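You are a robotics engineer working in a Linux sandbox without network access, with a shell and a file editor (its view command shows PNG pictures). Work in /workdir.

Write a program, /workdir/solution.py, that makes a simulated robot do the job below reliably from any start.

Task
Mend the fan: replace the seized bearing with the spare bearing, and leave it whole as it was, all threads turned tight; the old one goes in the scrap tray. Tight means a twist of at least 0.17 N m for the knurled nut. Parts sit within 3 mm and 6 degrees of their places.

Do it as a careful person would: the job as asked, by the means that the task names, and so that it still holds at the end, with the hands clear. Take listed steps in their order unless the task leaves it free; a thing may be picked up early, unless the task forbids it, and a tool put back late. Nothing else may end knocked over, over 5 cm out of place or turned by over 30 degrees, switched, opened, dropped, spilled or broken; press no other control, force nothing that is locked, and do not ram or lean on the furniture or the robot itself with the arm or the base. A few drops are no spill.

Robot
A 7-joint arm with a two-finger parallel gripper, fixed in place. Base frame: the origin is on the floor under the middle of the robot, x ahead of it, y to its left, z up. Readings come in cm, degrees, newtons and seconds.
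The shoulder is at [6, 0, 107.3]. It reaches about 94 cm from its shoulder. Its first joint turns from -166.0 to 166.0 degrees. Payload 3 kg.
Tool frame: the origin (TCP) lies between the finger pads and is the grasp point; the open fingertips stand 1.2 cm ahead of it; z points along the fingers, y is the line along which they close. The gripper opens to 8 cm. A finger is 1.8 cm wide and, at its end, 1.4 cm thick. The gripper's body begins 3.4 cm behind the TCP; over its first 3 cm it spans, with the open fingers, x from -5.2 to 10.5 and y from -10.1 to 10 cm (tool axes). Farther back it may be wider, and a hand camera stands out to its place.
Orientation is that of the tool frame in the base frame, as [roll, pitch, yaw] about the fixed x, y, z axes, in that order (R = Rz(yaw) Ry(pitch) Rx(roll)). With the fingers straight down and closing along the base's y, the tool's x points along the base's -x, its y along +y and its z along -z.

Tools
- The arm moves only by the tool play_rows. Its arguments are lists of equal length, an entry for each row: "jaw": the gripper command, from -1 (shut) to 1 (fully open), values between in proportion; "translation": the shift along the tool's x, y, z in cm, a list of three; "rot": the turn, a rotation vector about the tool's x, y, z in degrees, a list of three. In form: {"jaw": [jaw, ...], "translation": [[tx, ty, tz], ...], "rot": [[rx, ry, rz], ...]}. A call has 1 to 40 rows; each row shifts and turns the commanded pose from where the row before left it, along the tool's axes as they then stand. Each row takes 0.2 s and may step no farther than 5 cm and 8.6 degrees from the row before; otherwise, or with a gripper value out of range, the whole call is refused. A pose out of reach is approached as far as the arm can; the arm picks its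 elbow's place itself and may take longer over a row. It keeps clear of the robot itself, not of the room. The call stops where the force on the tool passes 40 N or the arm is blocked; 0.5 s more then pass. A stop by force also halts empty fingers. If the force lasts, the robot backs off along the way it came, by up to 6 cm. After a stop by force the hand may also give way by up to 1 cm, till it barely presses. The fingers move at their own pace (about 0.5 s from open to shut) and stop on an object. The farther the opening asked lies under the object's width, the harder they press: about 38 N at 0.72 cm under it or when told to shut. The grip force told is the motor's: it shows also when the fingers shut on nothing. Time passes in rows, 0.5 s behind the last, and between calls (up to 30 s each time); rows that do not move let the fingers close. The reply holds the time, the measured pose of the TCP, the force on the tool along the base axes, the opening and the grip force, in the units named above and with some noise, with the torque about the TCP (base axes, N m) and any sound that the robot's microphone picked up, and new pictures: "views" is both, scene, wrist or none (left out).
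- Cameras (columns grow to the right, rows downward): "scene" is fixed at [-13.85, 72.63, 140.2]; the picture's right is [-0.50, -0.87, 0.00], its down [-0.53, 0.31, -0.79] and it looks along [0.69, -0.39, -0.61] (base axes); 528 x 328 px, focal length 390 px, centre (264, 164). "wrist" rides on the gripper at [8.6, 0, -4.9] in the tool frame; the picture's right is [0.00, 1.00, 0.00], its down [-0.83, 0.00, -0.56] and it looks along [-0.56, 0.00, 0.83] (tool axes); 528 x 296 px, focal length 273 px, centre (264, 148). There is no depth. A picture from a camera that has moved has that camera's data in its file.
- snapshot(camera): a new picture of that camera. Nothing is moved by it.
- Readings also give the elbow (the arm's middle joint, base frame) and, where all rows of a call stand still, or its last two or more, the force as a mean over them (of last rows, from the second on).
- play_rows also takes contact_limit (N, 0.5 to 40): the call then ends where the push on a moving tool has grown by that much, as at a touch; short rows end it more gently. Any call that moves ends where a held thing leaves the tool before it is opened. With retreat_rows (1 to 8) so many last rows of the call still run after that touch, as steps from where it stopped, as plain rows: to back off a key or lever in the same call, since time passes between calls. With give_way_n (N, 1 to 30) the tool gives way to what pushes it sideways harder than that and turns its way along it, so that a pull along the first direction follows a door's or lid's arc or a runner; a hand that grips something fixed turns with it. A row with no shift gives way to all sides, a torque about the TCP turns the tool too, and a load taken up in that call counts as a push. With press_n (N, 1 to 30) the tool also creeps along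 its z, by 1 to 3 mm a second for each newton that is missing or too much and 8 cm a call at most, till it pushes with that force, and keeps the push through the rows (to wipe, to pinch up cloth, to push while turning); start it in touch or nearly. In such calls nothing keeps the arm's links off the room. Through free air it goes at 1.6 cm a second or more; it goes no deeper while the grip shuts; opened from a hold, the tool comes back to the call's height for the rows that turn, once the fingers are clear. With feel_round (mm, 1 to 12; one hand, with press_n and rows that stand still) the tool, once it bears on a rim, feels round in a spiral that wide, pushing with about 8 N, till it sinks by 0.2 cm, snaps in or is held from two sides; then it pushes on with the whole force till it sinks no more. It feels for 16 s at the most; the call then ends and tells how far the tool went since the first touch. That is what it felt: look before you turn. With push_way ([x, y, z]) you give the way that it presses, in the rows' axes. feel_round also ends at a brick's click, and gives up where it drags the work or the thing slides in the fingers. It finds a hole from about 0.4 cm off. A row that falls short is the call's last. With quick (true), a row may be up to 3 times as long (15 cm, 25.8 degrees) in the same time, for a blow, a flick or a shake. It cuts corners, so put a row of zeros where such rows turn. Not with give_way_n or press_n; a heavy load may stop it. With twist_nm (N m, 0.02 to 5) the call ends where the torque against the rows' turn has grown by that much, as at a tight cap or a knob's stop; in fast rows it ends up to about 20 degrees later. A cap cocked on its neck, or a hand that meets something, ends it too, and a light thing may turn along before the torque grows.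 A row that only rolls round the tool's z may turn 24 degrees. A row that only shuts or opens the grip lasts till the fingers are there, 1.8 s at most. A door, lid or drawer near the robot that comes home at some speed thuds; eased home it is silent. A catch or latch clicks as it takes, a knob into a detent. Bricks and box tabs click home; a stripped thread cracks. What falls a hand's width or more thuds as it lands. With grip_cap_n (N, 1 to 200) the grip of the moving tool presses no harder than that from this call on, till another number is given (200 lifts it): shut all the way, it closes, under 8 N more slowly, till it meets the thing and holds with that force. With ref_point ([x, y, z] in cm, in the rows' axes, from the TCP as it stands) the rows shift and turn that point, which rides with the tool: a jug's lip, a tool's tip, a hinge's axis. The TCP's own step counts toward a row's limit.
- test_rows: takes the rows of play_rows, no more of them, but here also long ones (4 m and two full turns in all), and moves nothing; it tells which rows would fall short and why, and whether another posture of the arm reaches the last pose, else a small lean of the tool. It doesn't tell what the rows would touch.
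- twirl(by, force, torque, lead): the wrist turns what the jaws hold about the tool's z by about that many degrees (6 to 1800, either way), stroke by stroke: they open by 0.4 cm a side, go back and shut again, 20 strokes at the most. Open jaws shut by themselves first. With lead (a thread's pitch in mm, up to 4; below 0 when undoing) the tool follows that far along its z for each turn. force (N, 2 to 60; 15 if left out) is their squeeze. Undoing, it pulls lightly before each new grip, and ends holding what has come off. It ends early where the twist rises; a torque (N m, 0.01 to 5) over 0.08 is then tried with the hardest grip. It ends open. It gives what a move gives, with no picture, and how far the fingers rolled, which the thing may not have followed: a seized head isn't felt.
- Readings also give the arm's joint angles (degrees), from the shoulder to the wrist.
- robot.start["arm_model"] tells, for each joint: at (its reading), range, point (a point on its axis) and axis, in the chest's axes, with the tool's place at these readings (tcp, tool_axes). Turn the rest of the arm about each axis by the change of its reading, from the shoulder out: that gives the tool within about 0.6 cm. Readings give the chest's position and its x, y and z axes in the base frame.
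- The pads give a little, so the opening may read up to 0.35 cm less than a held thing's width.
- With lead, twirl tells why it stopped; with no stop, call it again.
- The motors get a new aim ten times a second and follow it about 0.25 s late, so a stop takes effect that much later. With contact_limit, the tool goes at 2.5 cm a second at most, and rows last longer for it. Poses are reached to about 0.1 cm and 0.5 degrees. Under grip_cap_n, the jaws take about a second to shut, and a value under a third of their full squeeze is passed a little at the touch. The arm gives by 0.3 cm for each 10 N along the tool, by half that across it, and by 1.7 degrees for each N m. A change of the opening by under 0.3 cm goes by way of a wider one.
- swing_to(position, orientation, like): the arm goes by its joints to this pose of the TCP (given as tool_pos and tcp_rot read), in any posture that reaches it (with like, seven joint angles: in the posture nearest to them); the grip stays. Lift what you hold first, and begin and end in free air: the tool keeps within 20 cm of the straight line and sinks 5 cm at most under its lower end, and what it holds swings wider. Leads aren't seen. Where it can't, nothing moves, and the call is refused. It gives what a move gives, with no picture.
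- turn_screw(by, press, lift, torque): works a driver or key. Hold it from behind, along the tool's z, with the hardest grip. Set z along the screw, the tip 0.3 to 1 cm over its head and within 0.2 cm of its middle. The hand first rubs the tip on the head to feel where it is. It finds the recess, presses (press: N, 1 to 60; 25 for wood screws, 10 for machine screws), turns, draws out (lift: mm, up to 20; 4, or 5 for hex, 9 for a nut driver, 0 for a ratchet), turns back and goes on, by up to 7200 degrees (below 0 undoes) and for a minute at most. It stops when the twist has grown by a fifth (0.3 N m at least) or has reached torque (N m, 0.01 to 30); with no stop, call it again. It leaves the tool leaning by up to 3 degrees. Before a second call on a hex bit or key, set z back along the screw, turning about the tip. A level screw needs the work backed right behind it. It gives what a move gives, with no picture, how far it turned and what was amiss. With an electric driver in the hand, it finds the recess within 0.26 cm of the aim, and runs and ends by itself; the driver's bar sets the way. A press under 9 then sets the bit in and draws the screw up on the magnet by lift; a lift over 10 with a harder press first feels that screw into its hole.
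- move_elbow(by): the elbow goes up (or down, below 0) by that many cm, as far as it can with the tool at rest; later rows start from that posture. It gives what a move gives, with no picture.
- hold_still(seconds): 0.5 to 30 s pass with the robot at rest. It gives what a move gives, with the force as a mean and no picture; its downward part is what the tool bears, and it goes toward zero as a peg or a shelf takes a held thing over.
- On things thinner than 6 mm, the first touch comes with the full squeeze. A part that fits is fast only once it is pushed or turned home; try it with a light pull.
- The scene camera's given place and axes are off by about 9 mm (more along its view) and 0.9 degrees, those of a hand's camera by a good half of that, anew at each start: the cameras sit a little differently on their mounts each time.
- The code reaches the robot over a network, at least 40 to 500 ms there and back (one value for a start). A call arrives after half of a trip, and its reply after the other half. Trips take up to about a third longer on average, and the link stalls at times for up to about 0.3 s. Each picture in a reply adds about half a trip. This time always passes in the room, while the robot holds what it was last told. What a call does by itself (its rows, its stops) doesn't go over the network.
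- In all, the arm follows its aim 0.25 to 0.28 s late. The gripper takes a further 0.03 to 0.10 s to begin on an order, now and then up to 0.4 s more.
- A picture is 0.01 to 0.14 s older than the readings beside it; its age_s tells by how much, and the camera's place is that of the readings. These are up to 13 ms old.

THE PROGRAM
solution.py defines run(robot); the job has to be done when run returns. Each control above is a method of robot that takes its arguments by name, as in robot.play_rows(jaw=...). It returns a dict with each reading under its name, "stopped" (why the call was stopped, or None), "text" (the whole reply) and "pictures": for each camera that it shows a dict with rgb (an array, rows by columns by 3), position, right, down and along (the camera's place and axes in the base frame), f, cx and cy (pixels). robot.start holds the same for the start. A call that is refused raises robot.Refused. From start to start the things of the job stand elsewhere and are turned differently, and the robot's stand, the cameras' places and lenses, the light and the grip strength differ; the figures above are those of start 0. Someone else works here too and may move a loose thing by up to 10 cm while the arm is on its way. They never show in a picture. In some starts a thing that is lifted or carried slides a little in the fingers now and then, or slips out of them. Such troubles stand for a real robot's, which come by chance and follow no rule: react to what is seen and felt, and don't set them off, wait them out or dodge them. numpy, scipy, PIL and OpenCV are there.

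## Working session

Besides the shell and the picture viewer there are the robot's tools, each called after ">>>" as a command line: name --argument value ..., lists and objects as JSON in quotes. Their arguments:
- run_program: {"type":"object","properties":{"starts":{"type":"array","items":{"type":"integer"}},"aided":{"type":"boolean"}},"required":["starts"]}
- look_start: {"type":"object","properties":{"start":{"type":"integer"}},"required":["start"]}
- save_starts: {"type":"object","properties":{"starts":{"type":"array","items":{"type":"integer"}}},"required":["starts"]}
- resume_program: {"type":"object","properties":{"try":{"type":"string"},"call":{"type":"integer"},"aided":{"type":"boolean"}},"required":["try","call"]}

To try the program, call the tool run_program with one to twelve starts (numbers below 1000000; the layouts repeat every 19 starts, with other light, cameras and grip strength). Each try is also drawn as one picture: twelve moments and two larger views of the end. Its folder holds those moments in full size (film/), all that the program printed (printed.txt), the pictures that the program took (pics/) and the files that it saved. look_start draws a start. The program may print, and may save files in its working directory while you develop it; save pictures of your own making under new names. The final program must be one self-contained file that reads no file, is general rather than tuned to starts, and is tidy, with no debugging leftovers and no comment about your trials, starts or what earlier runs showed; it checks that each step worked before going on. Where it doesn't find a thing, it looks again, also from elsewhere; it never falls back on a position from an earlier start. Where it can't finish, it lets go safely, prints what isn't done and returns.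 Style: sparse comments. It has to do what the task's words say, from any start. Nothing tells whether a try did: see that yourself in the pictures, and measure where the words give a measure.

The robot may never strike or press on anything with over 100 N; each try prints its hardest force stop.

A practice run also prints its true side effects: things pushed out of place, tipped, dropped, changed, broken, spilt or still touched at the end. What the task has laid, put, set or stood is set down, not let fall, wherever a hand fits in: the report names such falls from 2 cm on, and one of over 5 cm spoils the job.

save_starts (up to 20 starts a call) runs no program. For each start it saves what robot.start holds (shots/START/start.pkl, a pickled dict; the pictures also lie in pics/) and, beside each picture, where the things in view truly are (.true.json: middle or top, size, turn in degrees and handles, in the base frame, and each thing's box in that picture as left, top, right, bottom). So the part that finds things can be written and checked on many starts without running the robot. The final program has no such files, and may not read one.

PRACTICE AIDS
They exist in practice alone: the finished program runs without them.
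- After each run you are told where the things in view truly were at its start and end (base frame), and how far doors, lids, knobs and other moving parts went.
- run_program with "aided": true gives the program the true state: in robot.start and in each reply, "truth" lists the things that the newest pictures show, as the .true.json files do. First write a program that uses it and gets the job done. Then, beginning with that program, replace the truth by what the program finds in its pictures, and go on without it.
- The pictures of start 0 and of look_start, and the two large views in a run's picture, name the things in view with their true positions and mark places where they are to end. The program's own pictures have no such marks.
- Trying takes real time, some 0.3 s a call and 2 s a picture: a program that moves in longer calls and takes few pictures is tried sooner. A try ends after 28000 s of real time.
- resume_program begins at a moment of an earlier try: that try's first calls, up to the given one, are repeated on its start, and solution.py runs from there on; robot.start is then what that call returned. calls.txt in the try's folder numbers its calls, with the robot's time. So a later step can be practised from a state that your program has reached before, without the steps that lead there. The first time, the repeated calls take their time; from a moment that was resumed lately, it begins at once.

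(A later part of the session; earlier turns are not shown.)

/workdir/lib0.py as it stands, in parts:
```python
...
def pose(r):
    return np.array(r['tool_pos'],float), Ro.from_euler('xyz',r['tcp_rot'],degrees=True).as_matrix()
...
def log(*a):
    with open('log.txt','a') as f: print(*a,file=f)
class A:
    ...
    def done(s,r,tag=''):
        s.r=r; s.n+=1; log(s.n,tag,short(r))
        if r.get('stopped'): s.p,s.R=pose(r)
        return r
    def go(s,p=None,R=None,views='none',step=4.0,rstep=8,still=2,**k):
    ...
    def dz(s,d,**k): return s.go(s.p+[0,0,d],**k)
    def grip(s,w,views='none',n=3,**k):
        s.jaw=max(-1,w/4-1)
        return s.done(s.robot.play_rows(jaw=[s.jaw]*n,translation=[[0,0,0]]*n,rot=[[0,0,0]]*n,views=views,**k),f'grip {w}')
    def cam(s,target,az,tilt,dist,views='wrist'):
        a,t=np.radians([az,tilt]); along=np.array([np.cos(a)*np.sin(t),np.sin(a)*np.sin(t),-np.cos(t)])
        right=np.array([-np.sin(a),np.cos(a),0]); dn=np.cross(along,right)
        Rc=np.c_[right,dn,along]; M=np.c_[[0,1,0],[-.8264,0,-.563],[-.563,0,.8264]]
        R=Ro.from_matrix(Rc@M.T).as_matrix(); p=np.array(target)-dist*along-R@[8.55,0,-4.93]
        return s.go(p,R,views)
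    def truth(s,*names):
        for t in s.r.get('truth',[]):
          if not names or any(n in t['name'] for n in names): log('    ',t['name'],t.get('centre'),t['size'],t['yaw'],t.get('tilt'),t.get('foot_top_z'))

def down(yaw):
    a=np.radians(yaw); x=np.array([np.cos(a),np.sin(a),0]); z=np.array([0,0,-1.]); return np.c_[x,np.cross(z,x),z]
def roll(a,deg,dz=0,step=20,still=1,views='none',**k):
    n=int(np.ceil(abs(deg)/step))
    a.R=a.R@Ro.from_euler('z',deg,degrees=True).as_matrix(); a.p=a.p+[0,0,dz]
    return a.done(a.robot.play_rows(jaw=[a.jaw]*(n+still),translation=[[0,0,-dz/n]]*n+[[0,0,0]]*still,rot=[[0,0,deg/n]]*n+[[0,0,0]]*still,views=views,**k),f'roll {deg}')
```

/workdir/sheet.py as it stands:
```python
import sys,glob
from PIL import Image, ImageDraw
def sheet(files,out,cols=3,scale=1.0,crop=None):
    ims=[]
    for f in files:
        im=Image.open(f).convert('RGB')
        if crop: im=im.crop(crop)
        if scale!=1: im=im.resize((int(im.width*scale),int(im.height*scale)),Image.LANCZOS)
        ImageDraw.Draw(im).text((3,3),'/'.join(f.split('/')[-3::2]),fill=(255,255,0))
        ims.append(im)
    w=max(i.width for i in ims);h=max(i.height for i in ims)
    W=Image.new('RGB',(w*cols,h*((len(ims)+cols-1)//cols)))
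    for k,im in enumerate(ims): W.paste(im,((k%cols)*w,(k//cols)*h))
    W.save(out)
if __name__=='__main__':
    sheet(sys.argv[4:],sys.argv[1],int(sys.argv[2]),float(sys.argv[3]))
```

```bash
cd /workdir; d=$(ls -d runs/* | tail -1); cat $d/log.txt | grep  'stroke' | cut -c1-200; tail -14 $d/log.txt | cut -c1-200;  python3 sheet.py v/a.png 3 1.1 $(ls $d/pics/*wrist.png | tail -3)
```

```text
stroke 0 rise 0.0 [3.05, 3.5, -5.38] [50.04, 29.0, 82.57] None
stroke 1 rise 0.0 [0.97, 0.59, -5.4] [50.01, 28.97, 82.62] None
stroke 2 rise 0.03999999999999204 [2.45, 0.56, -8.11] [50.04, 29.0, 82.63] None
stroke 3 rise 0.04000000000000625 [1.82, 0.6, -7.84] [50.05, 28.99, 82.76] None
stroke 4 rise 0.20000000000000284 [2.36, -0.5, -10.16] [50.08, 29.01, 82.78] None
stroke 5 rise 0.0 [-0.81, -1.94, -4.39] [50.01, 28.96, 82.85] None
stroke 6 rise 0.0 [0.86, 0.5, -5.59] [49.99, 28.95, 82.83] None
stroke 7 rise 0.03999999999999204 [1.76, 1.28, -8.22] [50.03, 29.0, 82.83] None
stroke 8 rise 0.0 [0.75, 0.43, -6.15] [49.98, 28.99, 82.86] None
stroke 9 rise 0.0 [0.82, 0.41, -5.65] [50.02, 29.03, 82.96] None
stroke 10 rise 0.0799999999999983 [-0.71, 1.04, -6.76] [50.06, 28.97, 83.01] None
stroke 11 rise 0.009999999999990905 [-0.31, -2.59, -4.77] [49.98, 28.9, 82.96] None
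stroke 12 rise 0.01999999999999602 [-0.33, -2.45, -7.2] [50.02, 28.98, 83.02] None
stroke 13 rise 0.0 [-1.34, 1.92, -2.26] [50.02, 28.98, 83.09] None
stroke 14 rise 0.0 [0.96, 0.59, -5.18] [50.01, 28.99, 83.1] None
stroke 15 rise 0.0 [-1.66, 2.02, -4.83] [50.0, 29.0, 83.2] None
stroke 16 rise 0.029999999999986926 [-0.7, -2.37, -5.04] [49.98, 28.97, 83.21] None
stroke 17 rise 0.21999999999999886 [-0.17, -0.25, -0.35] [50.05, 28.99, 83.51] None
stroke 17 rise 0.21999999999999886 [-0.17, -0.25, -0.35] [50.05, 28.99, 83.51] None
107 go [50.02 28.93 83.49] t: 277.8 | p: [50.04, 29.01, 83.74] | r: [-180.0, 0.0, -125.0] | F: [-0.16, 0.15, -0.34] | M: [-0.01, -0.04, -0.02] | w: 2.21 | g: 21.7
108 go [50.02 28.93 84.49] t: 279.1 | p: [50.03, 28.95, 84.77] | r: [-180.0, 0.0, -125.0] | F: [-0.2, -0.19, -0.14] | M: [0.0, -0.01, 0.02] | w: 2.21 | g: 21.7
     exhaust fan motor [54.8, 31.7, 80.3] [16.1, 14.0, 12.6] 11.0 0 [74.0, 86.6]
     end shield [55.2, 30.0, 81.5] [12.6, 9.0, 2.6] 11.0 0 [80.2, 82.8]
     spare bearing [46.1, 45.2, 74.4] [3.0, 3.0, 0.9] 171.0 0 [74.0, 74.9]
     knurled nut [50.0, 28.9, 83.5] [2.3, 2.3, 1.7] 20.0 0 [82.6, 84.3]
     knurled nut [60.4, 31.0, 81.4] [2.3, 2.3, 1.7] 11.0 0 [80.6, 82.3]
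     fan impeller [60.0, 14.0, 75.6] [15.0, 14.9, 3.2] 10.0 0 [74.0, 77.2]
     tray None [9.4, 12.4] -45.0 None None
     fan leaflet [65.2, 57.4, 87.3] [42.0, 19.3, 26.5] -49.0 0 [74.0, 100.5]
     scrap tray [32.5, 60.8, 75.2] [10.0, 13.0, 2.5] -45.0 0 [74.0, 76.5]
109 roll 45 t: 280.7 | p: [49.99, 28.91, 84.75] | r: [-180.0, 0.0, -169.9] | f: [-0.6, -0.6, -0.1] | M: [0.03, -0.01, -0.08] | w: 2.21 | g: 21.7
110 go [50.02 28.93 90.49] t: 282.2 | p: [50.03, 28.97, 90.74] | r: [-180.0, 0.1, -170.0] | F: [0.08, -0.14, 0.01] | M: [-0.01, -0.02, 0.02] | w: 2.21 | g: 21.7
```

View /workdir/v/a.png

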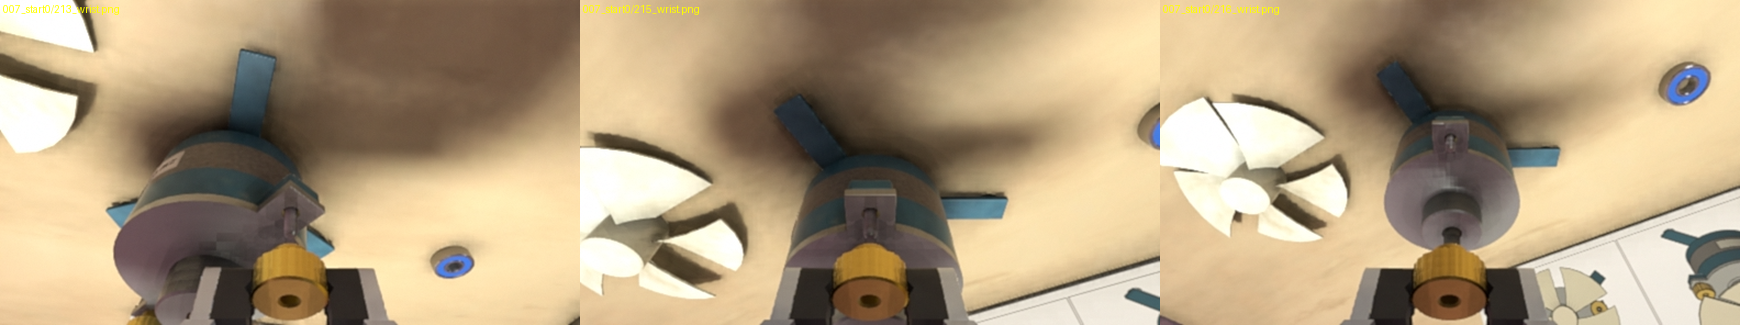

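```bash
cd /workdir; tail -1 runs/007_start0/calls.txt; cat >> lib0.py <<'EOF'
def at(a,p,R=None,tol=0.05,**k):
    p=np.array(p,float); m,Rm=pose(a.r)
    if np.linalg.norm(m-a.p)>0.3 or np.linalg.norm(Ro.from_matrix(Rm.T@a.R).as_rotvec())>0.02: a.p,a.R=m,Rm
    a.go(p,R,**k)
    if a.r['stopped']: return
    for i in range(4):
        e=p-np.array(a.r['tool_pos'])
        if np.linalg.norm(e[:2])<tol and abs(e[2])<.1: break
        a.go(a.p+0.7*e,still=1)
    a.p=p
def tr(a,name,near=None):
    L=[np.array(t['centre']) for t in a.r['truth'] if t['name']==name]
    if near is None: return L[0]
    return min(L,key=lambda x:np.linalg.norm(x[:2]-near[:2]))
def strokes(a,n,deg,dz,w=3.2,**k):
    m=int(np.ceil(abs(deg)/23))
    J=[];T=[];Q=[]
    for i in range(n):
        J+=[-1]*(m+2)+[w/4-1]*(m+2)
        T+=[[0,0,0]]+[[0,0,-dz/m]]*m+[[0,0,0]]*(m+3)
        Q+=[[0,0,0]]+[[0,0,deg/m]]*m+[[0,0,0]]*2+[[0,0,-deg/m]]*m+[[0,0,0]]
    a.p=a.p+[0,0,dz*n]; a.jaw=w/4-1
    return a.done(a.robot.play_rows(jaw=J,translation=T,rot=Q,**k),f'strokes {n}')
EOF
cat > exp.py <<'EOF'
def run(robot):
    a=A(robot)
    R=down(190)
    at(a,[44,20,90],R)
    at(a,[44,20,77],R)
    a.go([44,20,75],step=0.1,contact_limit=2)
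    a.grip(4,'wrist');a.truth('nut')
    a.dz(15)
    n=np.array([60.4,31,0])
    at(a,n+[0,0,90],R)
    at(a,n+[0,0,86],R,step=0.5,contact_limit=2,views='wrist')
    a.grip(3.2)
    at(a,n+[0,0,82.4],R,step=0.2,contact_limit=2,views='both')
    roll(a,50,step=5,contact_limit=3)
    for i in range(7):
        strokes(a,2 if i==0 else 3,-90,0.025,grip_cap_n=40 if i==0 else 20)
    for i in range(10):
        a.grip(0,n=1)
        roll(a,-90,dz=0.025,step=23,still=1)
        a.dz(0.2,still=3)
        if a.r['mean force'][2]>-1.2: 
            a.dz(0.2,still=3)
            if a.r['mean force'][2]>-1.2: break
            a.dz(-.2)
        a.dz(-0.2)
        a.grip(3.2,n=1)
        roll(a,90,step=23)
    a.dz(8)
    at(a,[39,25,90],R)
    at(a,[39,25,77],R)
    a.go([39,25,75],step=0.1,contact_limit=2)
    a.grip(5.5,'wrist');a.truth('nut')
    a.dz(18)
    at(a,[55.2,30,92],R,views='wrist');a.truth('shield','nut')
    at(a,[55.2,30,82.3],R,step=0.5,contact_limit=2,views='wrist')
EOF
cat lib0.py exp.py > solution.py
```

```text
178 282.2 s play_rows
```

>>> resume_program --try "runs/007_start0" --call 178 --aided true

```text
start 0: the program ran to its end; ended at 441 s after 61 calls; force stops 0; side effects: xf motor is still touched; picture: runs/008_start0/film.png
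truly, at the start (base frame, cm): exhaust fan motor middle [55.0, 31.8, 80.3], turned 10.0 degrees; end shield middle [55.3, 30.0, 81.5], turned 10.0 degrees; spare bearing middle [46.1, 45.2, 74.4], turned 171.0 degrees; knurled nut middle [50.1, 29.1, 81.4], turned 10.0 degrees; fan impeller middle [55.3, 30.0, 86.2], turned 10.0 degrees; tray top [32.5, 60.8, 74.4], turned -45.0 degrees; scrap tray middle [32.5, 60.8, 75.2], turned -45.0 degrees
truly, at the end (base frame, cm): exhaust fan motor middle [54.9, 31.7, 80.3], turned 11.0 degrees; end shield middle [55.2, 30.0, 81.5], turned 11.0 degrees; spare bearing middle [46.1, 45.2, 74.4], turned 171.0 degrees; knurled nut middle [44.0, 20.1, 74.8], turned -24.0 degrees; knurled nut middle [39.0, 25.0, 74.8], turned -20.0 degrees; fan impeller middle [60.0, 14.0, 75.6], turned 10.0 degrees; tray top [32.5, 60.8, 74.4], turned -45.0 degrees; fan leaflet middle [65.2, 57.4, 87.3], turned -49.0 degrees; scrap tray middle [32.5, 60.8, 75.2], turned -45.0 degrees
```

```bash
cd /workdir; d=$(ls -d runs/* | tail -1); cat $d/log.txt | sed 's/| r: [^|]*//; s/t: [0-9.]* | //' | cut -c1-170 | grep -v 'roll -\?90'; python3 sheet.py v/a.png 3 1.1 $(ls $d/pics/*.png | tail -7)
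```

```text
1 go [44. 20. 90.] p: [43.88, 19.98, 90.05] | F: [-0.54, -0.51, -0.35] | M: [-0.02, 0.02, 0.01] | w: 2.22 | g: 21.8
2 go [44.08 20.01 89.97] p: [44.0, 20.01, 90.06] | f: [0.5, 0.1, 0.3] | M: [0.02, -0.02, 0.01] | w: 2.22 | g: 21.9
3 go [44. 20. 77.] p: [43.9, 19.88, 76.82] | F: [0.1, 0.1, -1.02] | M: [0.0, 0.02, -0.01] | w: 2.22 | g: 22.1
4 go [44.07 20.08 77.13] p: [43.95, 19.93, 77.02] | f: [-0.7, -0.4, -0.7] | M: [0.02, -0.03, -0.03] | w: 2.22 | g: 21.6
5 go [44.1  20.13 77.11] p: [43.98, 20.0, 76.99] | f: [0.0, 0.7, 0.0] | M: [-0.03, 0.0, 0.01] | w: 2.22 | g: 22.1
6 go [44. 20. 75.] p: [44.12, 20.07, 76.12] | f: [0.4, 0.6, 0.8] | M: [0.0, 0.0, -0.02] | w: 2.22 | g: 22.4 | stopped in row 12: TOUCH
7 grip 4 p: [44.03, 20.13, 76.09] | F: [-0.07, -0.06, 0.1] | M: [0.03, -0.01, 0.0] | w: 3.99 | g: 0.1
     knurled nut [44.0, 20.1, 74.8] [2.3, 2.3, 1.7] -24.0 0 [74.0, 75.7]
8 go [44.12 20.07 91.12] p: [43.99, 20.09, 91.02] | F: [-0.39, -0.18, 0.5] | M: [0.01, 0.0, 0.03] | w: 3.99 | g: 0.0
9 go [60.4 31.  90. ] p: [60.52, 31.07, 90.01] | F: [0.63, 0.71, 0.11] | M: [0.05, -0.01, 0.01] | w: 3.99 | g: 0.1
10 go [60.32 30.95 89.99] p: [60.44, 30.99, 89.98] | f: [0.3, 0.0, -0.4] | M: [-0.01, 0.0, 0.03] | w: 3.99 | g: 0.0
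11 go [60.4 31.  86. ] p: [60.34, 31.02, 86.02] | F: [0.07, 0.19, 0.24] | M: [-0.01, 0.0, -0.03] | w: 3.99 | g: 0.1
12 go [60.44 30.99 85.99] p: [60.43, 30.99, 86.03] | f: [-0.6, -0.3, -0.7] | M: [-0.01, 0.01, 0.02] | w: 3.99 | g: 0.2
13 grip 3.2 p: [60.42, 31.0, 86.02] | F: [-0.02, 0.12, -0.3] | M: [-0.01, -0.01, -0.04] | w: 3.2 | g: 0.0
14 go [60.4 31.  82.4] p: [60.47, 31.07, 82.36] | F: [0.28, -0.08, -0.44] | M: [0.01, -0.02, 0.03] | w: 3.2 | g: 0.0
15 go [60.35 30.95 82.43] p: [60.32, 31.03, 82.37] | f: [0.3, 0.0, 0.8] | M: [0.01, -0.03, -0.02] | w: 3.2 | g: 0.0
16 go [60.41 30.93 82.45] p: [60.39, 30.98, 82.37] | f: [0.6, -0.4, -0.9] | M: [-0.01, 0.02, 0.03] | w: 3.2 | g: 0.1
17 roll 50 p: [60.35, 30.94, 82.48] | f: [0.2, -0.3, -0.4] | M: [-0.03, -0.02, 0.01] | w: 3.2 | g: 0.1
18 strokes 2 p: [60.34, 30.97, 82.58] | f: [0.6, 0.3, 0.0] | M: [-0.01, 0.01, -0.03] | w: 3.19 | g: 0.1
19 strokes 3 p: [60.3, 30.97, 82.62] | f: [-0.2, 0.4, 0.9] | M: [0.02, 0.01, -0.01] | w: 3.22 | g: 0.1
20 strokes 3 p: [60.34, 30.94, 82.83] | f: [0.1, -0.5, 0.7] | M: [0.0, 0.01, 0.04] | w: 3.19 | g: 0.2
21 strokes 3 p: [60.36, 30.94, 82.94] | f: [0.5, 0.1, -0.3] | M: [0.04, -0.02, 0.02] | w: 3.19 | g: 0.1
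22 strokes 3 p: [60.34, 30.95, 82.99] | f: [-0.6, -0.4, 0.6] | M: [-0.02, -0.02, 0.03] | w: 3.19 | g: 0.0
23 strokes 3 p: [60.29, 30.98, 83.12] | f: [0.8, -0.8, 0.1] | M: [0.01, 0.01, -0.02] | w: 3.19 | g: 0.1
24 strokes 3 p: [60.36, 30.96, 83.23] | f: [-0.5, 1.4, -0.5] | M: [-0.01, -0.02, 0.0] | w: 3.18 | g: 0.1
25 grip 0 p: [60.37, 30.96, 83.23] | F: [0.08, 0.01, -0.06] | M: [-0.01, 0.04, -0.02] | w: 2.23 | g: 18.8
27 go [60.4  31.   83.13] p: [60.38, 30.87, 83.25] | F: [2.62, -3.18, -3.48] | M: [-0.02, -0.01, 0.0] | w: 2.23 | g: 18.1
28 go [60.4  31.   82.93] p: [60.38, 30.87, 83.25] | F: [1.23, -3.96, 0.13] | M: [-0.01, 0.01, 0.0] | w: 2.23 | g: 18.4
29 grip 3.2 p: [60.38, 30.88, 83.25] | F: [0.25, -0.35, -0.1] | M: [-0.02, 0.0, 0.01] | w: 3.2 | g: 0.0
31 grip 0 p: [60.37, 30.95, 83.27] | F: [0.48, 0.4, 0.17] | M: [0.0, -0.02, -0.01] | w: 2.19 | g: 18.5
33 go [60.4  31.   83.15] p: [60.37, 30.88, 83.28] | F: [4.56, -0.61, -1.82] | M: [-0.01, -0.04, 0.0] | w: 2.18 | g: 18.0
34 go [60.4  31.   82.95] p: [60.37, 30.88, 83.28] | F: [3.09, -1.64, -0.03] | M: [-0.03, 0.02, 0.03] | w: 2.18 | g: 18.3
35 grip 3.2 p: [60.28, 30.91, 83.3] | F: [0.4, 0.09, -0.12] | M: [-0.02, 0.0, 0.0] | w: 3.14 | g: 0.0
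37 grip 0 p: [60.4, 30.95, 83.37] | F: [-0.45, -0.5, 1.22] | M: [-0.04, 0.03, -0.04] | w: 2.17 | g: 18.0
39 go [60.4  31.   83.18] p: [60.38, 30.89, 83.38] | F: [3.42, -1.05, -1.82] | M: [-0.04, -0.08, 0.02] | w: 2.17 | g: 18.7
40 go [60.4  31.   82.98] p: [60.39, 30.89, 83.38] | F: [-1.25, -3.26, 1.44] | M: [-0.06, -0.06, -0.01] | w: 2.17 | g: 17.9
41 grip 3.2 p: [60.42, 31.0, 83.36] | F: [-0.21, -0.36, 0.25] | M: [0.01, -0.01, -0.01] | w: 3.15 | g: 0.1
43 grip 0 p: [60.37, 30.96, 83.43] | F: [-0.14, -0.22, 0.04] | M: [-0.02, -0.02, -0.02] | w: 2.17 | g: 17.8
45 go [60.4 31.  83.2] p: [60.38, 30.92, 83.63] | F: [0.09, -0.18, -0.43] | M: [0.01, 0.02, 0.01] | w: 2.17 | g: 17.8
46 go [60.4 31.  83.4] p: [60.38, 30.91, 83.83] | F: [0.21, -0.04, -0.31] | M: [-0.01, -0.03, -0.02] | w: 2.17 | g: 18.6
47 go [60.4 31.  91.4] p: [60.37, 30.95, 91.79] | F: [-0.05, -0.35, 0.01] | M: [0.02, -0.02, -0.03] | w: 2.17 | g: 18.2
48 go [39. 25. 90.] p: [38.96, 24.99, 90.19] | F: [-0.92, -0.24, -0.64] | M: [0.01, 0.03, -0.01] | w: 2.17 | g: 17.9
49 go [39.03 25.01 89.87] p: [38.98, 25.05, 89.98] | f: [-0.3, -0.5, -0.7] | M: [0.0, 0.01, 0.02] | w: 2.17 | g: 17.5
50 go [39.04 24.97 89.88] p: [38.98, 25.05, 89.98] | f: [-1.4, 0.2, -1.3] | M: [0.03, 0.03, -0.01] | w: 2.17 | g: 17.9
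51 go [39.06 24.94 89.89] p: [38.99, 25.04, 89.85] | f: [0.8, -0.7, -0.6] | M: [0.02, 0.03, -0.01] | w: 2.17 | g: 17.7
52 go [39.06 24.91 90.  ] p: [38.95, 24.95, 89.96] | f: [0.3, -0.3, -0.7] | M: [-0.02, -0.01, 0.01] | w: 2.17 | g: 18.4
53 go [39. 25. 77.] p: [39.11, 24.96, 76.92] | F: [0.53, 0.3, -0.96] | M: [-0.02, -0.01, 0.01] | w: 2.17 | g: 18.2
54 go [38.92 25.03 77.06] p: [39.12, 24.95, 77.06] | f: [-0.3, -0.8, -0.7] | M: [0.02, -0.03, -0.01] | w: 2.17 | g: 18.1
55 go [38.84 25.06 77.01] p: [39.04, 25.0, 77.05] | f: [-0.8, -0.2, -1.5] | M: [0.01, 0.0, -0.03] | w: 2.17 | g: 18.3
56 go [39. 25. 75.] p: [38.92, 24.97, 76.36] | f: [0.3, 0.0, -1.0] | M: [0.0, 0.01, -0.02] | w: 2.17 | g: 18.2 | stopped in row 9: TOUCH
57 grip 5.5 p: [38.92, 24.98, 76.36] | F: [-0.04, -0.19, 0.35] | M: [0.03, -0.02, 0.0] | w: 5.49 | g: 0.0
     knurled nut [44.0, 20.1, 74.8] [2.3, 2.3, 1.7] -24.0 0 [74.0, 75.7]
     knurled nut [39.0, 25.0, 74.8] [2.3, 2.3, 1.7] -20.0 0 [74.0, 75.7]
58 go [38.92 24.97 94.36] p: [38.85, 25.0, 94.41] | F: [0.22, -0.49, 0.74] | M: [-0.01, 0.01, -0.01] | w: 5.49 | g: 0.1
59 go [55.2 30.  92. ] p: [55.03, 29.94, 91.81] | F: [0.73, 0.31, -0.21] | M: [0.03, 0.04, 0.0] | w: 5.49 | g: 0.0
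60 go [55.32 30.04 92.13] p: [55.2, 30.0, 92.05] | f: [-0.9, -0.1, 0.3] | M: [-0.01, -0.01, -0.03] | w: 5.49 | g: 0.0
     end shield [55.2, 30.0, 81.5] [12.6, 9.0, 2.6] 11.0 0 [80.2, 82.8]
     knurled nut [44.0, 20.1, 74.8] [2.3, 2.3, 1.7] -24.0 0 [74.0, 75.7]
     knurled nut [39.0, 25.0, 74.8] [2.3, 2.3, 1.7] -20.0 0 [74.0, 75.7]
61 go [55.2 30.  82.3] p: [55.32, 30.02, 83.18] | f: [0.2, 0.1, 0.4] | M: [-0.01, 0.01, 0.04] | w: 5.49 | g: 0.1 | stopped in row 20: TOUCH
```

View /workdir/v/a.png

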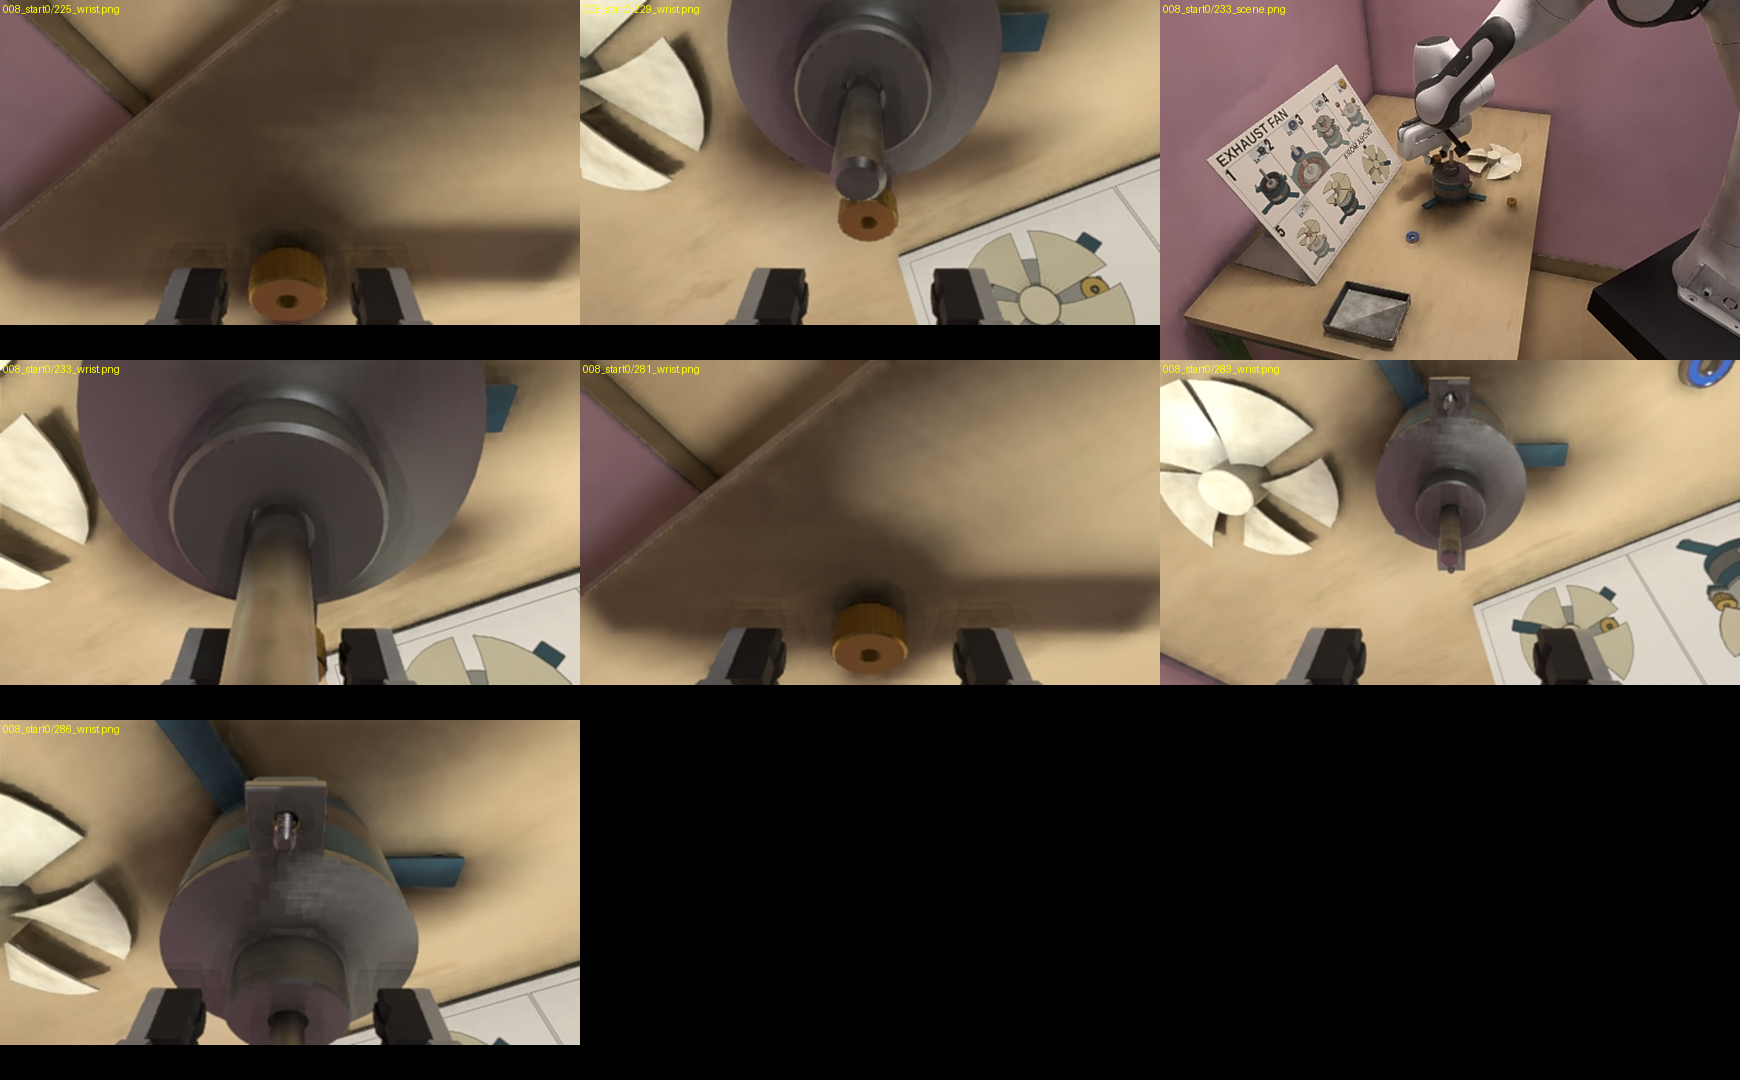

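```bash
cd /workdir; tail -1 runs/008_start0/calls.txt; cat > exp.py <<'EOF'
def run(robot):
    a=A(robot)
    R=down(190)
    at(a,[55.2,30,83.35],R)
    a.grip(0,'wrist',grip_cap_n=30)
    for i in range(5): a.dz(0.3,still=3)
    a.dz(5,step=1,views='wrist');a.truth('shield','bearing')
    a.dz(3)
    at(a,[42,33,92],R,tol=.2)
    at(a,[42,33,78.5],R,tol=.2)
    a.go([42,33,75],step=0.1,contact_limit=2)
    a.grip(5.5,'wrist');a.truth('shield','bearing')
    a.dz(9,views='wrist')
    a.dz(6)
    at(a,[55.2,30,92],R,views='wrist',tol=.2);a.truth('shield','bearing')
    at(a,[55.2,30,87],R,views='wrist',tol=.2)
    a.dz(10)
    a.cam([55.2,30,82],-30,75,18)
    a.truth('shield','bearing')
    a.go([50,30,97],R)
EOF
cat lib0.py exp.py > solution.py; cat > show.sh <<'EOF'
d=$(ls -d runs/* | tail -1); cat $d/log.txt | sed 's/| r: [^|]*//; s/t: [0-9.]* | //; s/| M: [^|]*//' | cut -c1-170
EOF
```

```text
239 440.9 s play_rows
```

>>> resume_program --try "runs/008_start0" --call 239 --aided true

```text
start 0: the program ran to its end; ended at 483 s after 26 calls; force stops 0; side effects: none; picture: runs/009_start0/film.png
truly, at the start (base frame, cm): exhaust fan motor middle [55.0, 31.8, 80.3], turned 10.0 degrees; end shield middle [55.3, 30.0, 81.5], turned 10.0 degrees; spare bearing middle [46.1, 45.2, 74.4], turned 171.0 degrees; knurled nut middle [50.1, 29.1, 81.4], turned 10.0 degrees; fan impeller middle [55.3, 30.0, 86.2], turned 10.0 degrees; tray top [32.5, 60.8, 74.4], turned -45.0 degrees; scrap tray middle [32.5, 60.8, 75.2], turned -45.0 degrees
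truly, at the end (base frame, cm): exhaust fan motor middle [54.9, 31.8, 80.3], turned 11.0 degrees; end shield middle [42.1, 32.9, 75.3], turned 11.0 degrees; spare bearing middle [46.1, 45.2, 74.4], turned 171.0 degrees; knurled nut middle [43.9, 20.1, 74.8], turned -24.0 degrees; knurled nut middle [38.9, 25.0, 74.8], turned -20.0 degrees; fan impeller middle [60.0, 14.0, 75.6], turned 10.0 degrees; seized bearing middle [55.2, 30.0, 81.1], turned 11.0 degrees; tray top [32.5, 60.8, 74.4], turned -45.0 degrees; fan leaflet middle [65.2, 57.4, 87.3], turned -49.0 degrees; scrap tray middle [32.5, 60.8, 75.2], turned -45.0 degrees
```

```bash
cd /workdir; bash show.sh; d=$(ls -d runs/* | tail -1); python3 sheet.py v/a.png 3 1.1 $(ls $d/pics/*wrist.png | tail -6)
```

```text
1 go [55.2  30.   83.35] p: [55.28, 30.02, 83.29] | F: [0.03, -0.04, -0.23] | w: 5.47 | g: 0.0
2 go [55.14 29.99 83.39] p: [55.25, 29.94, 83.37] | f: [-0.1, 0.1, -0.4] | w: 5.47 | g: 0.1
3 go [55.11 30.03 83.38] p: [55.19, 30.09, 83.37] | f: [0.0, 1.1, -0.9] | w: 5.47 | g: 0.0
4 go [55.12 29.96 83.36] p: [55.14, 29.97, 83.26] | f: [-0.2, -0.4, -0.1] | w: 5.47 | g: 0.0
5 go [55.16 29.99 83.43] p: [55.19, 30.08, 83.37] | f: [-0.4, -0.3, 0.4] | w: 5.47 | g: 0.0
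6 grip 0 p: [55.19, 30.03, 83.37] | F: [0.06, -0.26, 0.29] | w: 3.75 | g: 29.3
7 go [55.2  30.   83.65] p: [55.21, 30.03, 83.65] | F: [-0.09, 0.19, -0.94] | w: 3.75 | g: 29.3
8 go [55.2  30.   83.95] p: [55.18, 29.99, 83.96] | F: [-0.05, -0.12, -0.72] | w: 3.75 | g: 29.1
9 go [55.2  30.   84.25] p: [55.18, 29.97, 84.23] | F: [-0.01, 0.19, -0.97] | w: 3.75 | g: 29.3
10 go [55.2  30.   84.55] p: [55.25, 29.95, 84.61] | F: [0.04, 0.03, -0.61] | w: 3.75 | g: 29.3
11 go [55.2  30.   84.85] p: [55.15, 30.02, 84.85] | F: [-0.26, -0.5, -0.87] | w: 3.75 | g: 29.3
12 go [55.2  30.   89.85] p: [55.23, 30.08, 90.02] | F: [0.03, -0.04, -0.71] | w: 3.75 | g: 29.3
     end shield [55.2, 30.1, 88.1] [12.6, 9.0, 2.6] 11.0 0 [86.8, 89.5]
     spare bearing [46.1, 45.2, 74.4] [3.0, 3.0, 0.9] 171.0 0 [74.0, 74.9]
13 go [55.2  30.   92.85] p: [55.26, 30.05, 92.97] | F: [-0.31, -0.4, -0.54] | w: 3.75 | g: 29.5
14 go [42. 33. 92.] p: [41.93, 33.22, 92.07] | F: [-0.65, -0.26, -1.14] | w: 3.75 | g: 29.0
15 go [42.05 32.85 91.95] p: [41.97, 33.02, 92.02] | f: [0.7, -0.3, -1.9] | w: 3.75 | g: 29.2
16 go [42.  33.  78.5] p: [41.91, 32.9, 78.44] | F: [0.36, 0.17, -1.41] | w: 3.75 | g: 29.5
17 go [42. 33. 75.] p: [42.09, 32.86, 77.14] | f: [-0.3, -0.2, 0.4] | w: 3.75 | g: 29.2 | stopped in row 15: TOUCH
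18 grip 5.5 p: [42.1, 32.86, 77.15] | F: [-0.01, -0.08, 0.14] | w: 5.53 | g: 0.1
     end shield [42.1, 32.9, 75.3] [12.6, 9.0, 2.6] 11.0 0 [74.0, 76.6]
     spare bearing [46.1, 45.2, 74.4] [3.0, 3.0, 0.9] 171.0 0 [74.0, 74.9]
19 go [42.09 32.86 86.14] p: [42.09, 32.76, 86.29] | F: [-0.09, -0.19, 0.37] | w: 5.53 | g: 0.1
20 go [42.09 32.86 92.14] p: [42.02, 32.93, 92.26] | F: [-0.24, -0.46, 0.52] | w: 5.53 | g: 0.0
21 go [55.2 30.  92. ] p: [54.95, 30.07, 92.22] | F: [0.86, -0.28, -0.39] | w: 5.53 | g: 0.1
22 go [55.38 29.95 91.85] p: [55.13, 29.99, 92.05] | f: [-0.1, -0.7, 0.1] | w: 5.53 | g: 0.0
     end shield [42.1, 32.9, 75.3] [12.6, 9.0, 2.6] 11.0 0 [74.0, 76.6]
     spare bearing [46.1, 45.2, 74.4] [3.0, 3.0, 0.9] 171.0 0 [74.0, 74.9]
     seized bearing [55.2, 30.0, 81.1] [3.0, 3.0, 0.9] 11.0 0 [80.6, 81.5]
23 go [55.2 30.  87. ] p: [55.3, 29.87, 87.05] | F: [0.38, -0.16, -0.26] | w: 5.53 | g: 0.1
24 go [55.2 30.  97. ] p: [55.38, 29.98, 96.98] | F: [-0.33, 0.35, 0.28] | w: 5.53 | g: 0.1
25 go [48.54 33.85 88.5 ] p: [48.54, 33.87, 88.41] | F: [0.25, 0.25, 0.56] | w: 5.53 | g: 0.1
     end shield [42.1, 32.9, 75.3] [12.6, 9.0, 2.6] 11.0 0 [74.0, 76.6]
     spare bearing [46.1, 45.2, 74.4] [3.0, 3.0, 0.9] 171.0 0 [74.0, 74.9]
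     seized bearing [55.2, 30.0, 81.1] [3.0, 3.0, 0.9] 11.0 0 [80.6, 81.5]
26 go [50. 30. 97.] p: [50.02, 29.95, 97.01] | F: [-0.31, -0.23, -0.04] | w: 5.53 | g: 0.1
```

View /workdir/v/a.png

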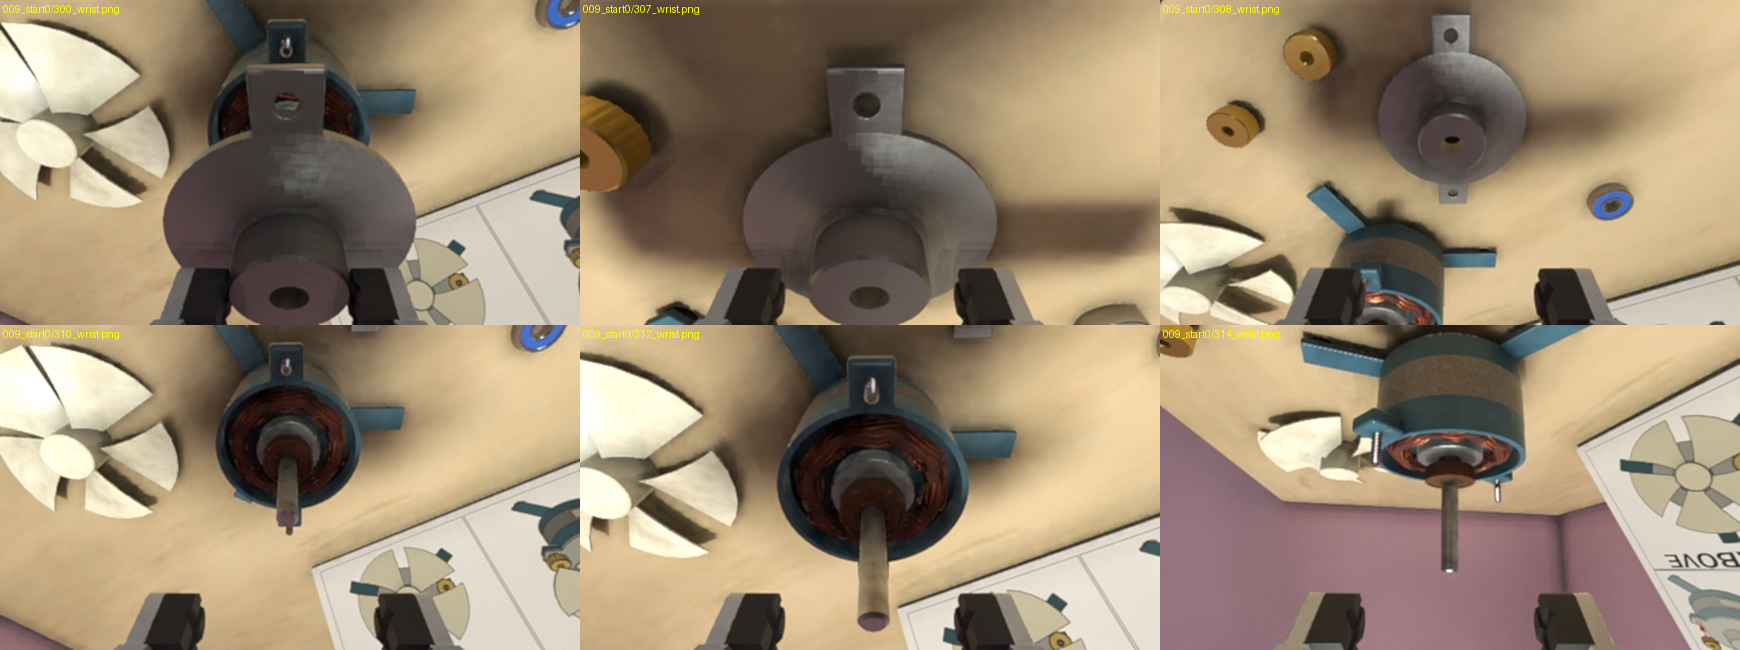

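```bash
cd /workdir; tail -1 runs/009_start0/calls.txt; cat >> lib0.py <<'EOF'
def lean(yaw,t): return down(yaw)@Ro.from_euler('y',t,degrees=True).as_matrix()
EOF
cat > exp.py <<'EOF'
def run(robot):
    a=A(robot)
    a.grip(4.2)
    at(a,[50,28,97],down(300),tol=1)
    R=lean(390,42)
    at(a,[55.2,30,92],R,tol=1,views='both')
    log(a.r['joint angles'])
    c=np.array([55.2,30,81.05])
    g=R@[-0.4,0,0.8]
    at(a,c-g+[0,0,7],R,views='wrist')
    at(a,c-g+[0,0,1.5],R,step=0.4,contact_limit=2)
    at(a,c-g+[0,0,-1.5],R,step=0.1,contact_limit=2,views='both')
    log('probe',np.array(a.r['tool_pos'])+g)
    at(a,c-g,R,views='wrist')
    a.grip(0,'wrist',grip_cap_n=60)
    for i in range(8): a.dz(0.2,still=3)
    a.dz(6,step=.5,contact_limit=5,views='wrist');a.truth('bearing','motor')
EOF
cat lib0.py exp.py > solution.py
```

```text
265 482.5 s play_rows
```

>>> resume_program --try "runs/009_start0" --call 265 --aided true

```text
start 0: the program ran to its end; ended at 528 s after 24 calls; force stops 0; side effects: xf old is still touched; picture: runs/010_start0/film.png
truly, at the start (base frame, cm): exhaust fan motor middle [55.0, 31.8, 80.3], turned 10.0 degrees; end shield middle [55.3, 30.0, 81.5], turned 10.0 degrees; spare bearing middle [46.1, 45.2, 74.4], turned 171.0 degrees; knurled nut middle [50.1, 29.1, 81.4], turned 10.0 degrees; fan impeller middle [55.3, 30.0, 86.2], turned 10.0 degrees; tray top [32.5, 60.8, 74.4], turned -45.0 degrees; scrap tray middle [32.5, 60.8, 75.2], turned -45.0 degrees
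truly, at the end (base frame, cm): exhaust fan motor middle [54.9, 31.7, 80.3], turned 11.0 degrees; end shield middle [42.1, 32.8, 75.3], turned 10.0 degrees; spare bearing middle [46.1, 45.2, 74.4], turned 171.0 degrees; knurled nut middle [43.9, 20.1, 74.8], turned -24.0 degrees; knurled nut middle [38.9, 25.0, 74.8], turned -20.0 degrees; fan impeller middle [60.0, 14.0, 75.6], turned 10.0 degrees; seized bearing middle [55.4, 30.1, 88.7], turned 11.0 degrees; tray top [32.5, 60.8, 74.4], turned -45.0 degrees; fan leaflet middle [65.2, 57.4, 87.3], turned -49.0 degrees; scrap tray middle [32.5, 60.8, 75.2], turned -45.0 degrees
```

```bash
cd /workdir; bash show.sh; d=$(ls -d runs/* | tail -1); python3 sheet.py v/a.png 3 1.1 $(ls $d/pics/*.png | tail -6)
```

```text
1 grip 4.2 p: [50.09, 29.94, 97.08] | F: [-0.07, -0.04, 0.1] | w: 4.22 | g: 0.0
2 go [50. 28. 97.] p: [49.95, 28.04, 96.87] | F: [0.1, -0.12, -0.05] | w: 4.22 | g: 0.1
3 go [50.03 27.97 97.09] p: [49.97, 28.05, 96.96] | f: [0.4, -0.2, 0.0] | w: 4.22 | g: 0.2
4 go [55.2 30.  92. ] p: [55.22, 29.95, 92.02] | F: [0.11, 0.14, 0.22] | w: 4.22 | g: 0.1
[78.2, 29.7, -58.4, 138.4, -48.8, -30.4, -122.5]
5 go [54.99 29.88 88.91] p: [55.0, 29.86, 88.91] | F: [0.6, 0.28, -0.64] | w: 4.22 | g: 0.0
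6 go [54.99 29.88 83.41] p: [55.13, 29.97, 84.34] | f: [-0.1, -0.5, 0.7] | w: 4.22 | g: 0.0 | out of reach, approached as far as the arm can: row 13 (row 13: joint 6 at i
7 go [54.9  29.82 82.76] p: [55.13, 29.97, 84.01] | f: [-0.1, 0.1, 0.9] | w: 4.22 | g: 0.1 | out of reach, approached as far as the arm can: row 1 (row 1: joint 6 at its 
8 go [54.8  29.76 82.34] p: [55.06, 29.86, 83.71] | f: [0.5, 0.7, -0.9] | w: 4.22 | g: 0.1
9 go [54.76 29.77 82.14] p: [55.06, 29.86, 83.71] | f: [0.1, -0.4, -0.2] | w: 4.22 | g: 0.0 | out of reach, approached as far as the arm can: row 1 (row 1: joint 6 at its
10 go [54.71 29.79 81.93] p: [55.02, 29.94, 83.59] | f: [-0.2, -0.4, 0.4] | w: 4.22 | g: 0.0
11 go [54.99 29.88 80.41] p: [55.05, 29.94, 81.72] | f: [0.2, -0.4, 0.0] | w: 4.22 | g: 0.1 | stopped in row 28: TOUCH
probe [55.26 30.06 80.86]
12 go [54.99 29.88 81.91] p: [55.05, 29.94, 81.73] | F: [0.1, -0.01, 0.06] | w: 4.22 | g: 0.0
13 go [54.95 29.84 82.04] p: [55.02, 29.93, 81.86] | f: [-0.8, 0.1, 0.9] | w: 4.22 | g: 0.0
14 go [54.94 29.81 82.08] p: [54.99, 29.84, 81.84] | f: [-0.7, -0.3, 0.3] | w: 4.22 | g: 0.0
15 grip 0 p: [55.01, 29.83, 81.85] | F: [0.09, -0.26, 0.13] | w: 2.87 | g: 37.7
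16 go [54.99 29.88 82.11] p: [55.01, 29.84, 81.85] | F: [-1.75, -2.22, -4.86] | w: 2.87 | g: 38.5
17 go [54.99 29.88 82.31] p: [55.04, 29.86, 82.34] | F: [-1.39, -1.06, -6.9] | w: 2.87 | g: 37.6 | heard: pop
18 go [54.99 29.88 82.51] p: [55.01, 29.86, 82.48] | F: [-1.38, -0.77, 0.27] | w: 2.87 | g: 37.9
19 go [54.99 29.88 82.71] p: [54.99, 29.79, 82.65] | F: [0.15, 0.46, 0.07] | w: 2.87 | g: 38.3
20 go [54.99 29.88 82.91] p: [55.01, 29.8, 82.85] | F: [-0.04, 0.21, -0.1] | w: 2.87 | g: 37.8
21 go [54.99 29.88 83.11] p: [55.03, 29.83, 83.07] | F: [-0.24, 0.1, -0.35] | w: 2.87 | g: 38.6
22 go [54.99 29.88 83.31] p: [55.02, 29.8, 83.26] | F: [-0.23, -0.35, -0.31] | w: 2.87 | g: 37.6
23 go [54.99 29.88 83.51] p: [55.01, 29.82, 83.45] | F: [0.13, 0.26, -0.34] | w: 2.87 | g: 38.0
24 go [54.99 29.88 89.51] p: [55.26, 29.95, 89.48] | F: [0.25, -0.02, -0.05] | w: 2.87 | g: 37.7
     exhaust fan motor [54.9, 31.7, 80.3] [16.1, 14.0, 12.6] 11.0 0 [74.0, 86.6]
     spare bearing [46.1, 45.2, 74.4] [3.0, 3.0, 0.9] 171.0 0 [74.0, 74.9]
     seized bearing [55.4, 30.1, 88.7] [3.0, 3.0, 0.9] 11.0 0 [88.2, 89.1]
```

View /workdir/v/a.png

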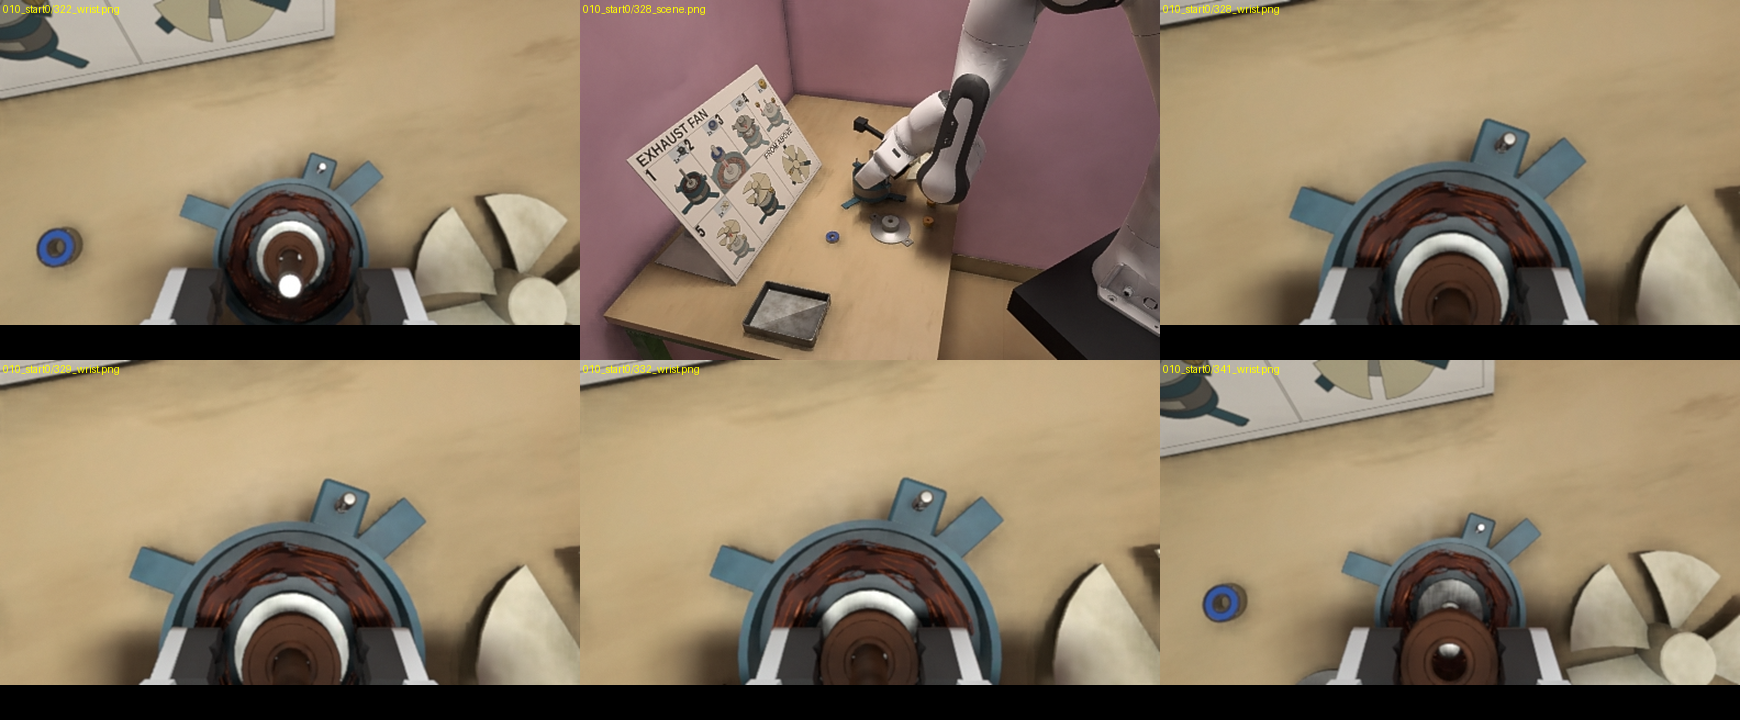

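```bash
cd /workdir; tail -1 runs/010_start0/calls.txt; cat > exp.py <<'EOF'
def run(robot):
    a=A(robot)
    R=lean(390,42)
    base=np.array([55.0,29.83,0])
    for d in ([0,0],[.1,0],[.2,0],[.3,0],[-.1,0],[-.2,0],[-.3,0],[0,.15],[0,.25],[0,-.15],[0,-.25]):
        at(a,base+[*d,88.3],R,tol=.04)
        p0=np.array(a.r['tool_pos'])
        a.go(base+[*d,86.6],step=.1,contact_limit=4)
        log('RES',d,p0-base,np.array(a.r['tool_pos'])-base,a.r['stopped'] is not None,a.r['wrist_force'])
        a.p,a.R=pose(a.r)
        a.go(np.r_[a.p[:2],88.3],step=.4)
    at(a,base+[0,0,88.3],R,tol=.04,views='wrist');a.truth('bearing','motor')
    a.go(base+[0,0,82.6],step=.3,contact_limit=6)
    for i in range(9): a.dz(-.15,still=3)
    a.truth('bearing','motor')
EOF
cat lib0.py exp.py > solution.py
```

```text
289 527.9 s play_rows
```

>>> resume_program --try "runs/010_start0" --call 289 --aided true

```text
start 0: the program ran to its end; ended at 628 s after 67 calls; force stops 0; side effects: xf old is still touched; picture: runs/011_start0/film.png
truly, at the start (base frame, cm): exhaust fan motor middle [55.0, 31.8, 80.3], turned 10.0 degrees; end shield middle [55.3, 30.0, 81.5], turned 10.0 degrees; spare bearing middle [46.1, 45.2, 74.4], turned 171.0 degrees; knurled nut middle [50.1, 29.1, 81.4], turned 10.0 degrees; fan impeller middle [55.3, 30.0, 86.2], turned 10.0 degrees; tray top [32.5, 60.8, 74.4], turned -45.0 degrees; scrap tray middle [32.5, 60.8, 75.2], turned -45.0 degrees
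truly, at the end (base frame, cm): exhaust fan motor middle [54.9, 31.7, 80.3], turned 11.0 degrees; end shield middle [42.1, 32.8, 75.3], turned 10.0 degrees; spare bearing middle [46.1, 45.2, 74.4], turned 171.0 degrees; knurled nut middle [43.9, 20.1, 74.8], turned -24.0 degrees; knurled nut middle [38.9, 25.0, 74.8], turned -20.0 degrees; fan impeller middle [60.0, 14.0, 75.6], turned 10.0 degrees; seized bearing middle [55.2, 29.9, 85.5], turned 11.0 degrees; tray top [32.5, 60.8, 74.4], turned -45.0 degrees; fan leaflet middle [65.2, 57.4, 87.3], turned -49.0 degrees; scrap tray middle [32.5, 60.8, 75.2], turned -45.0 degrees
```

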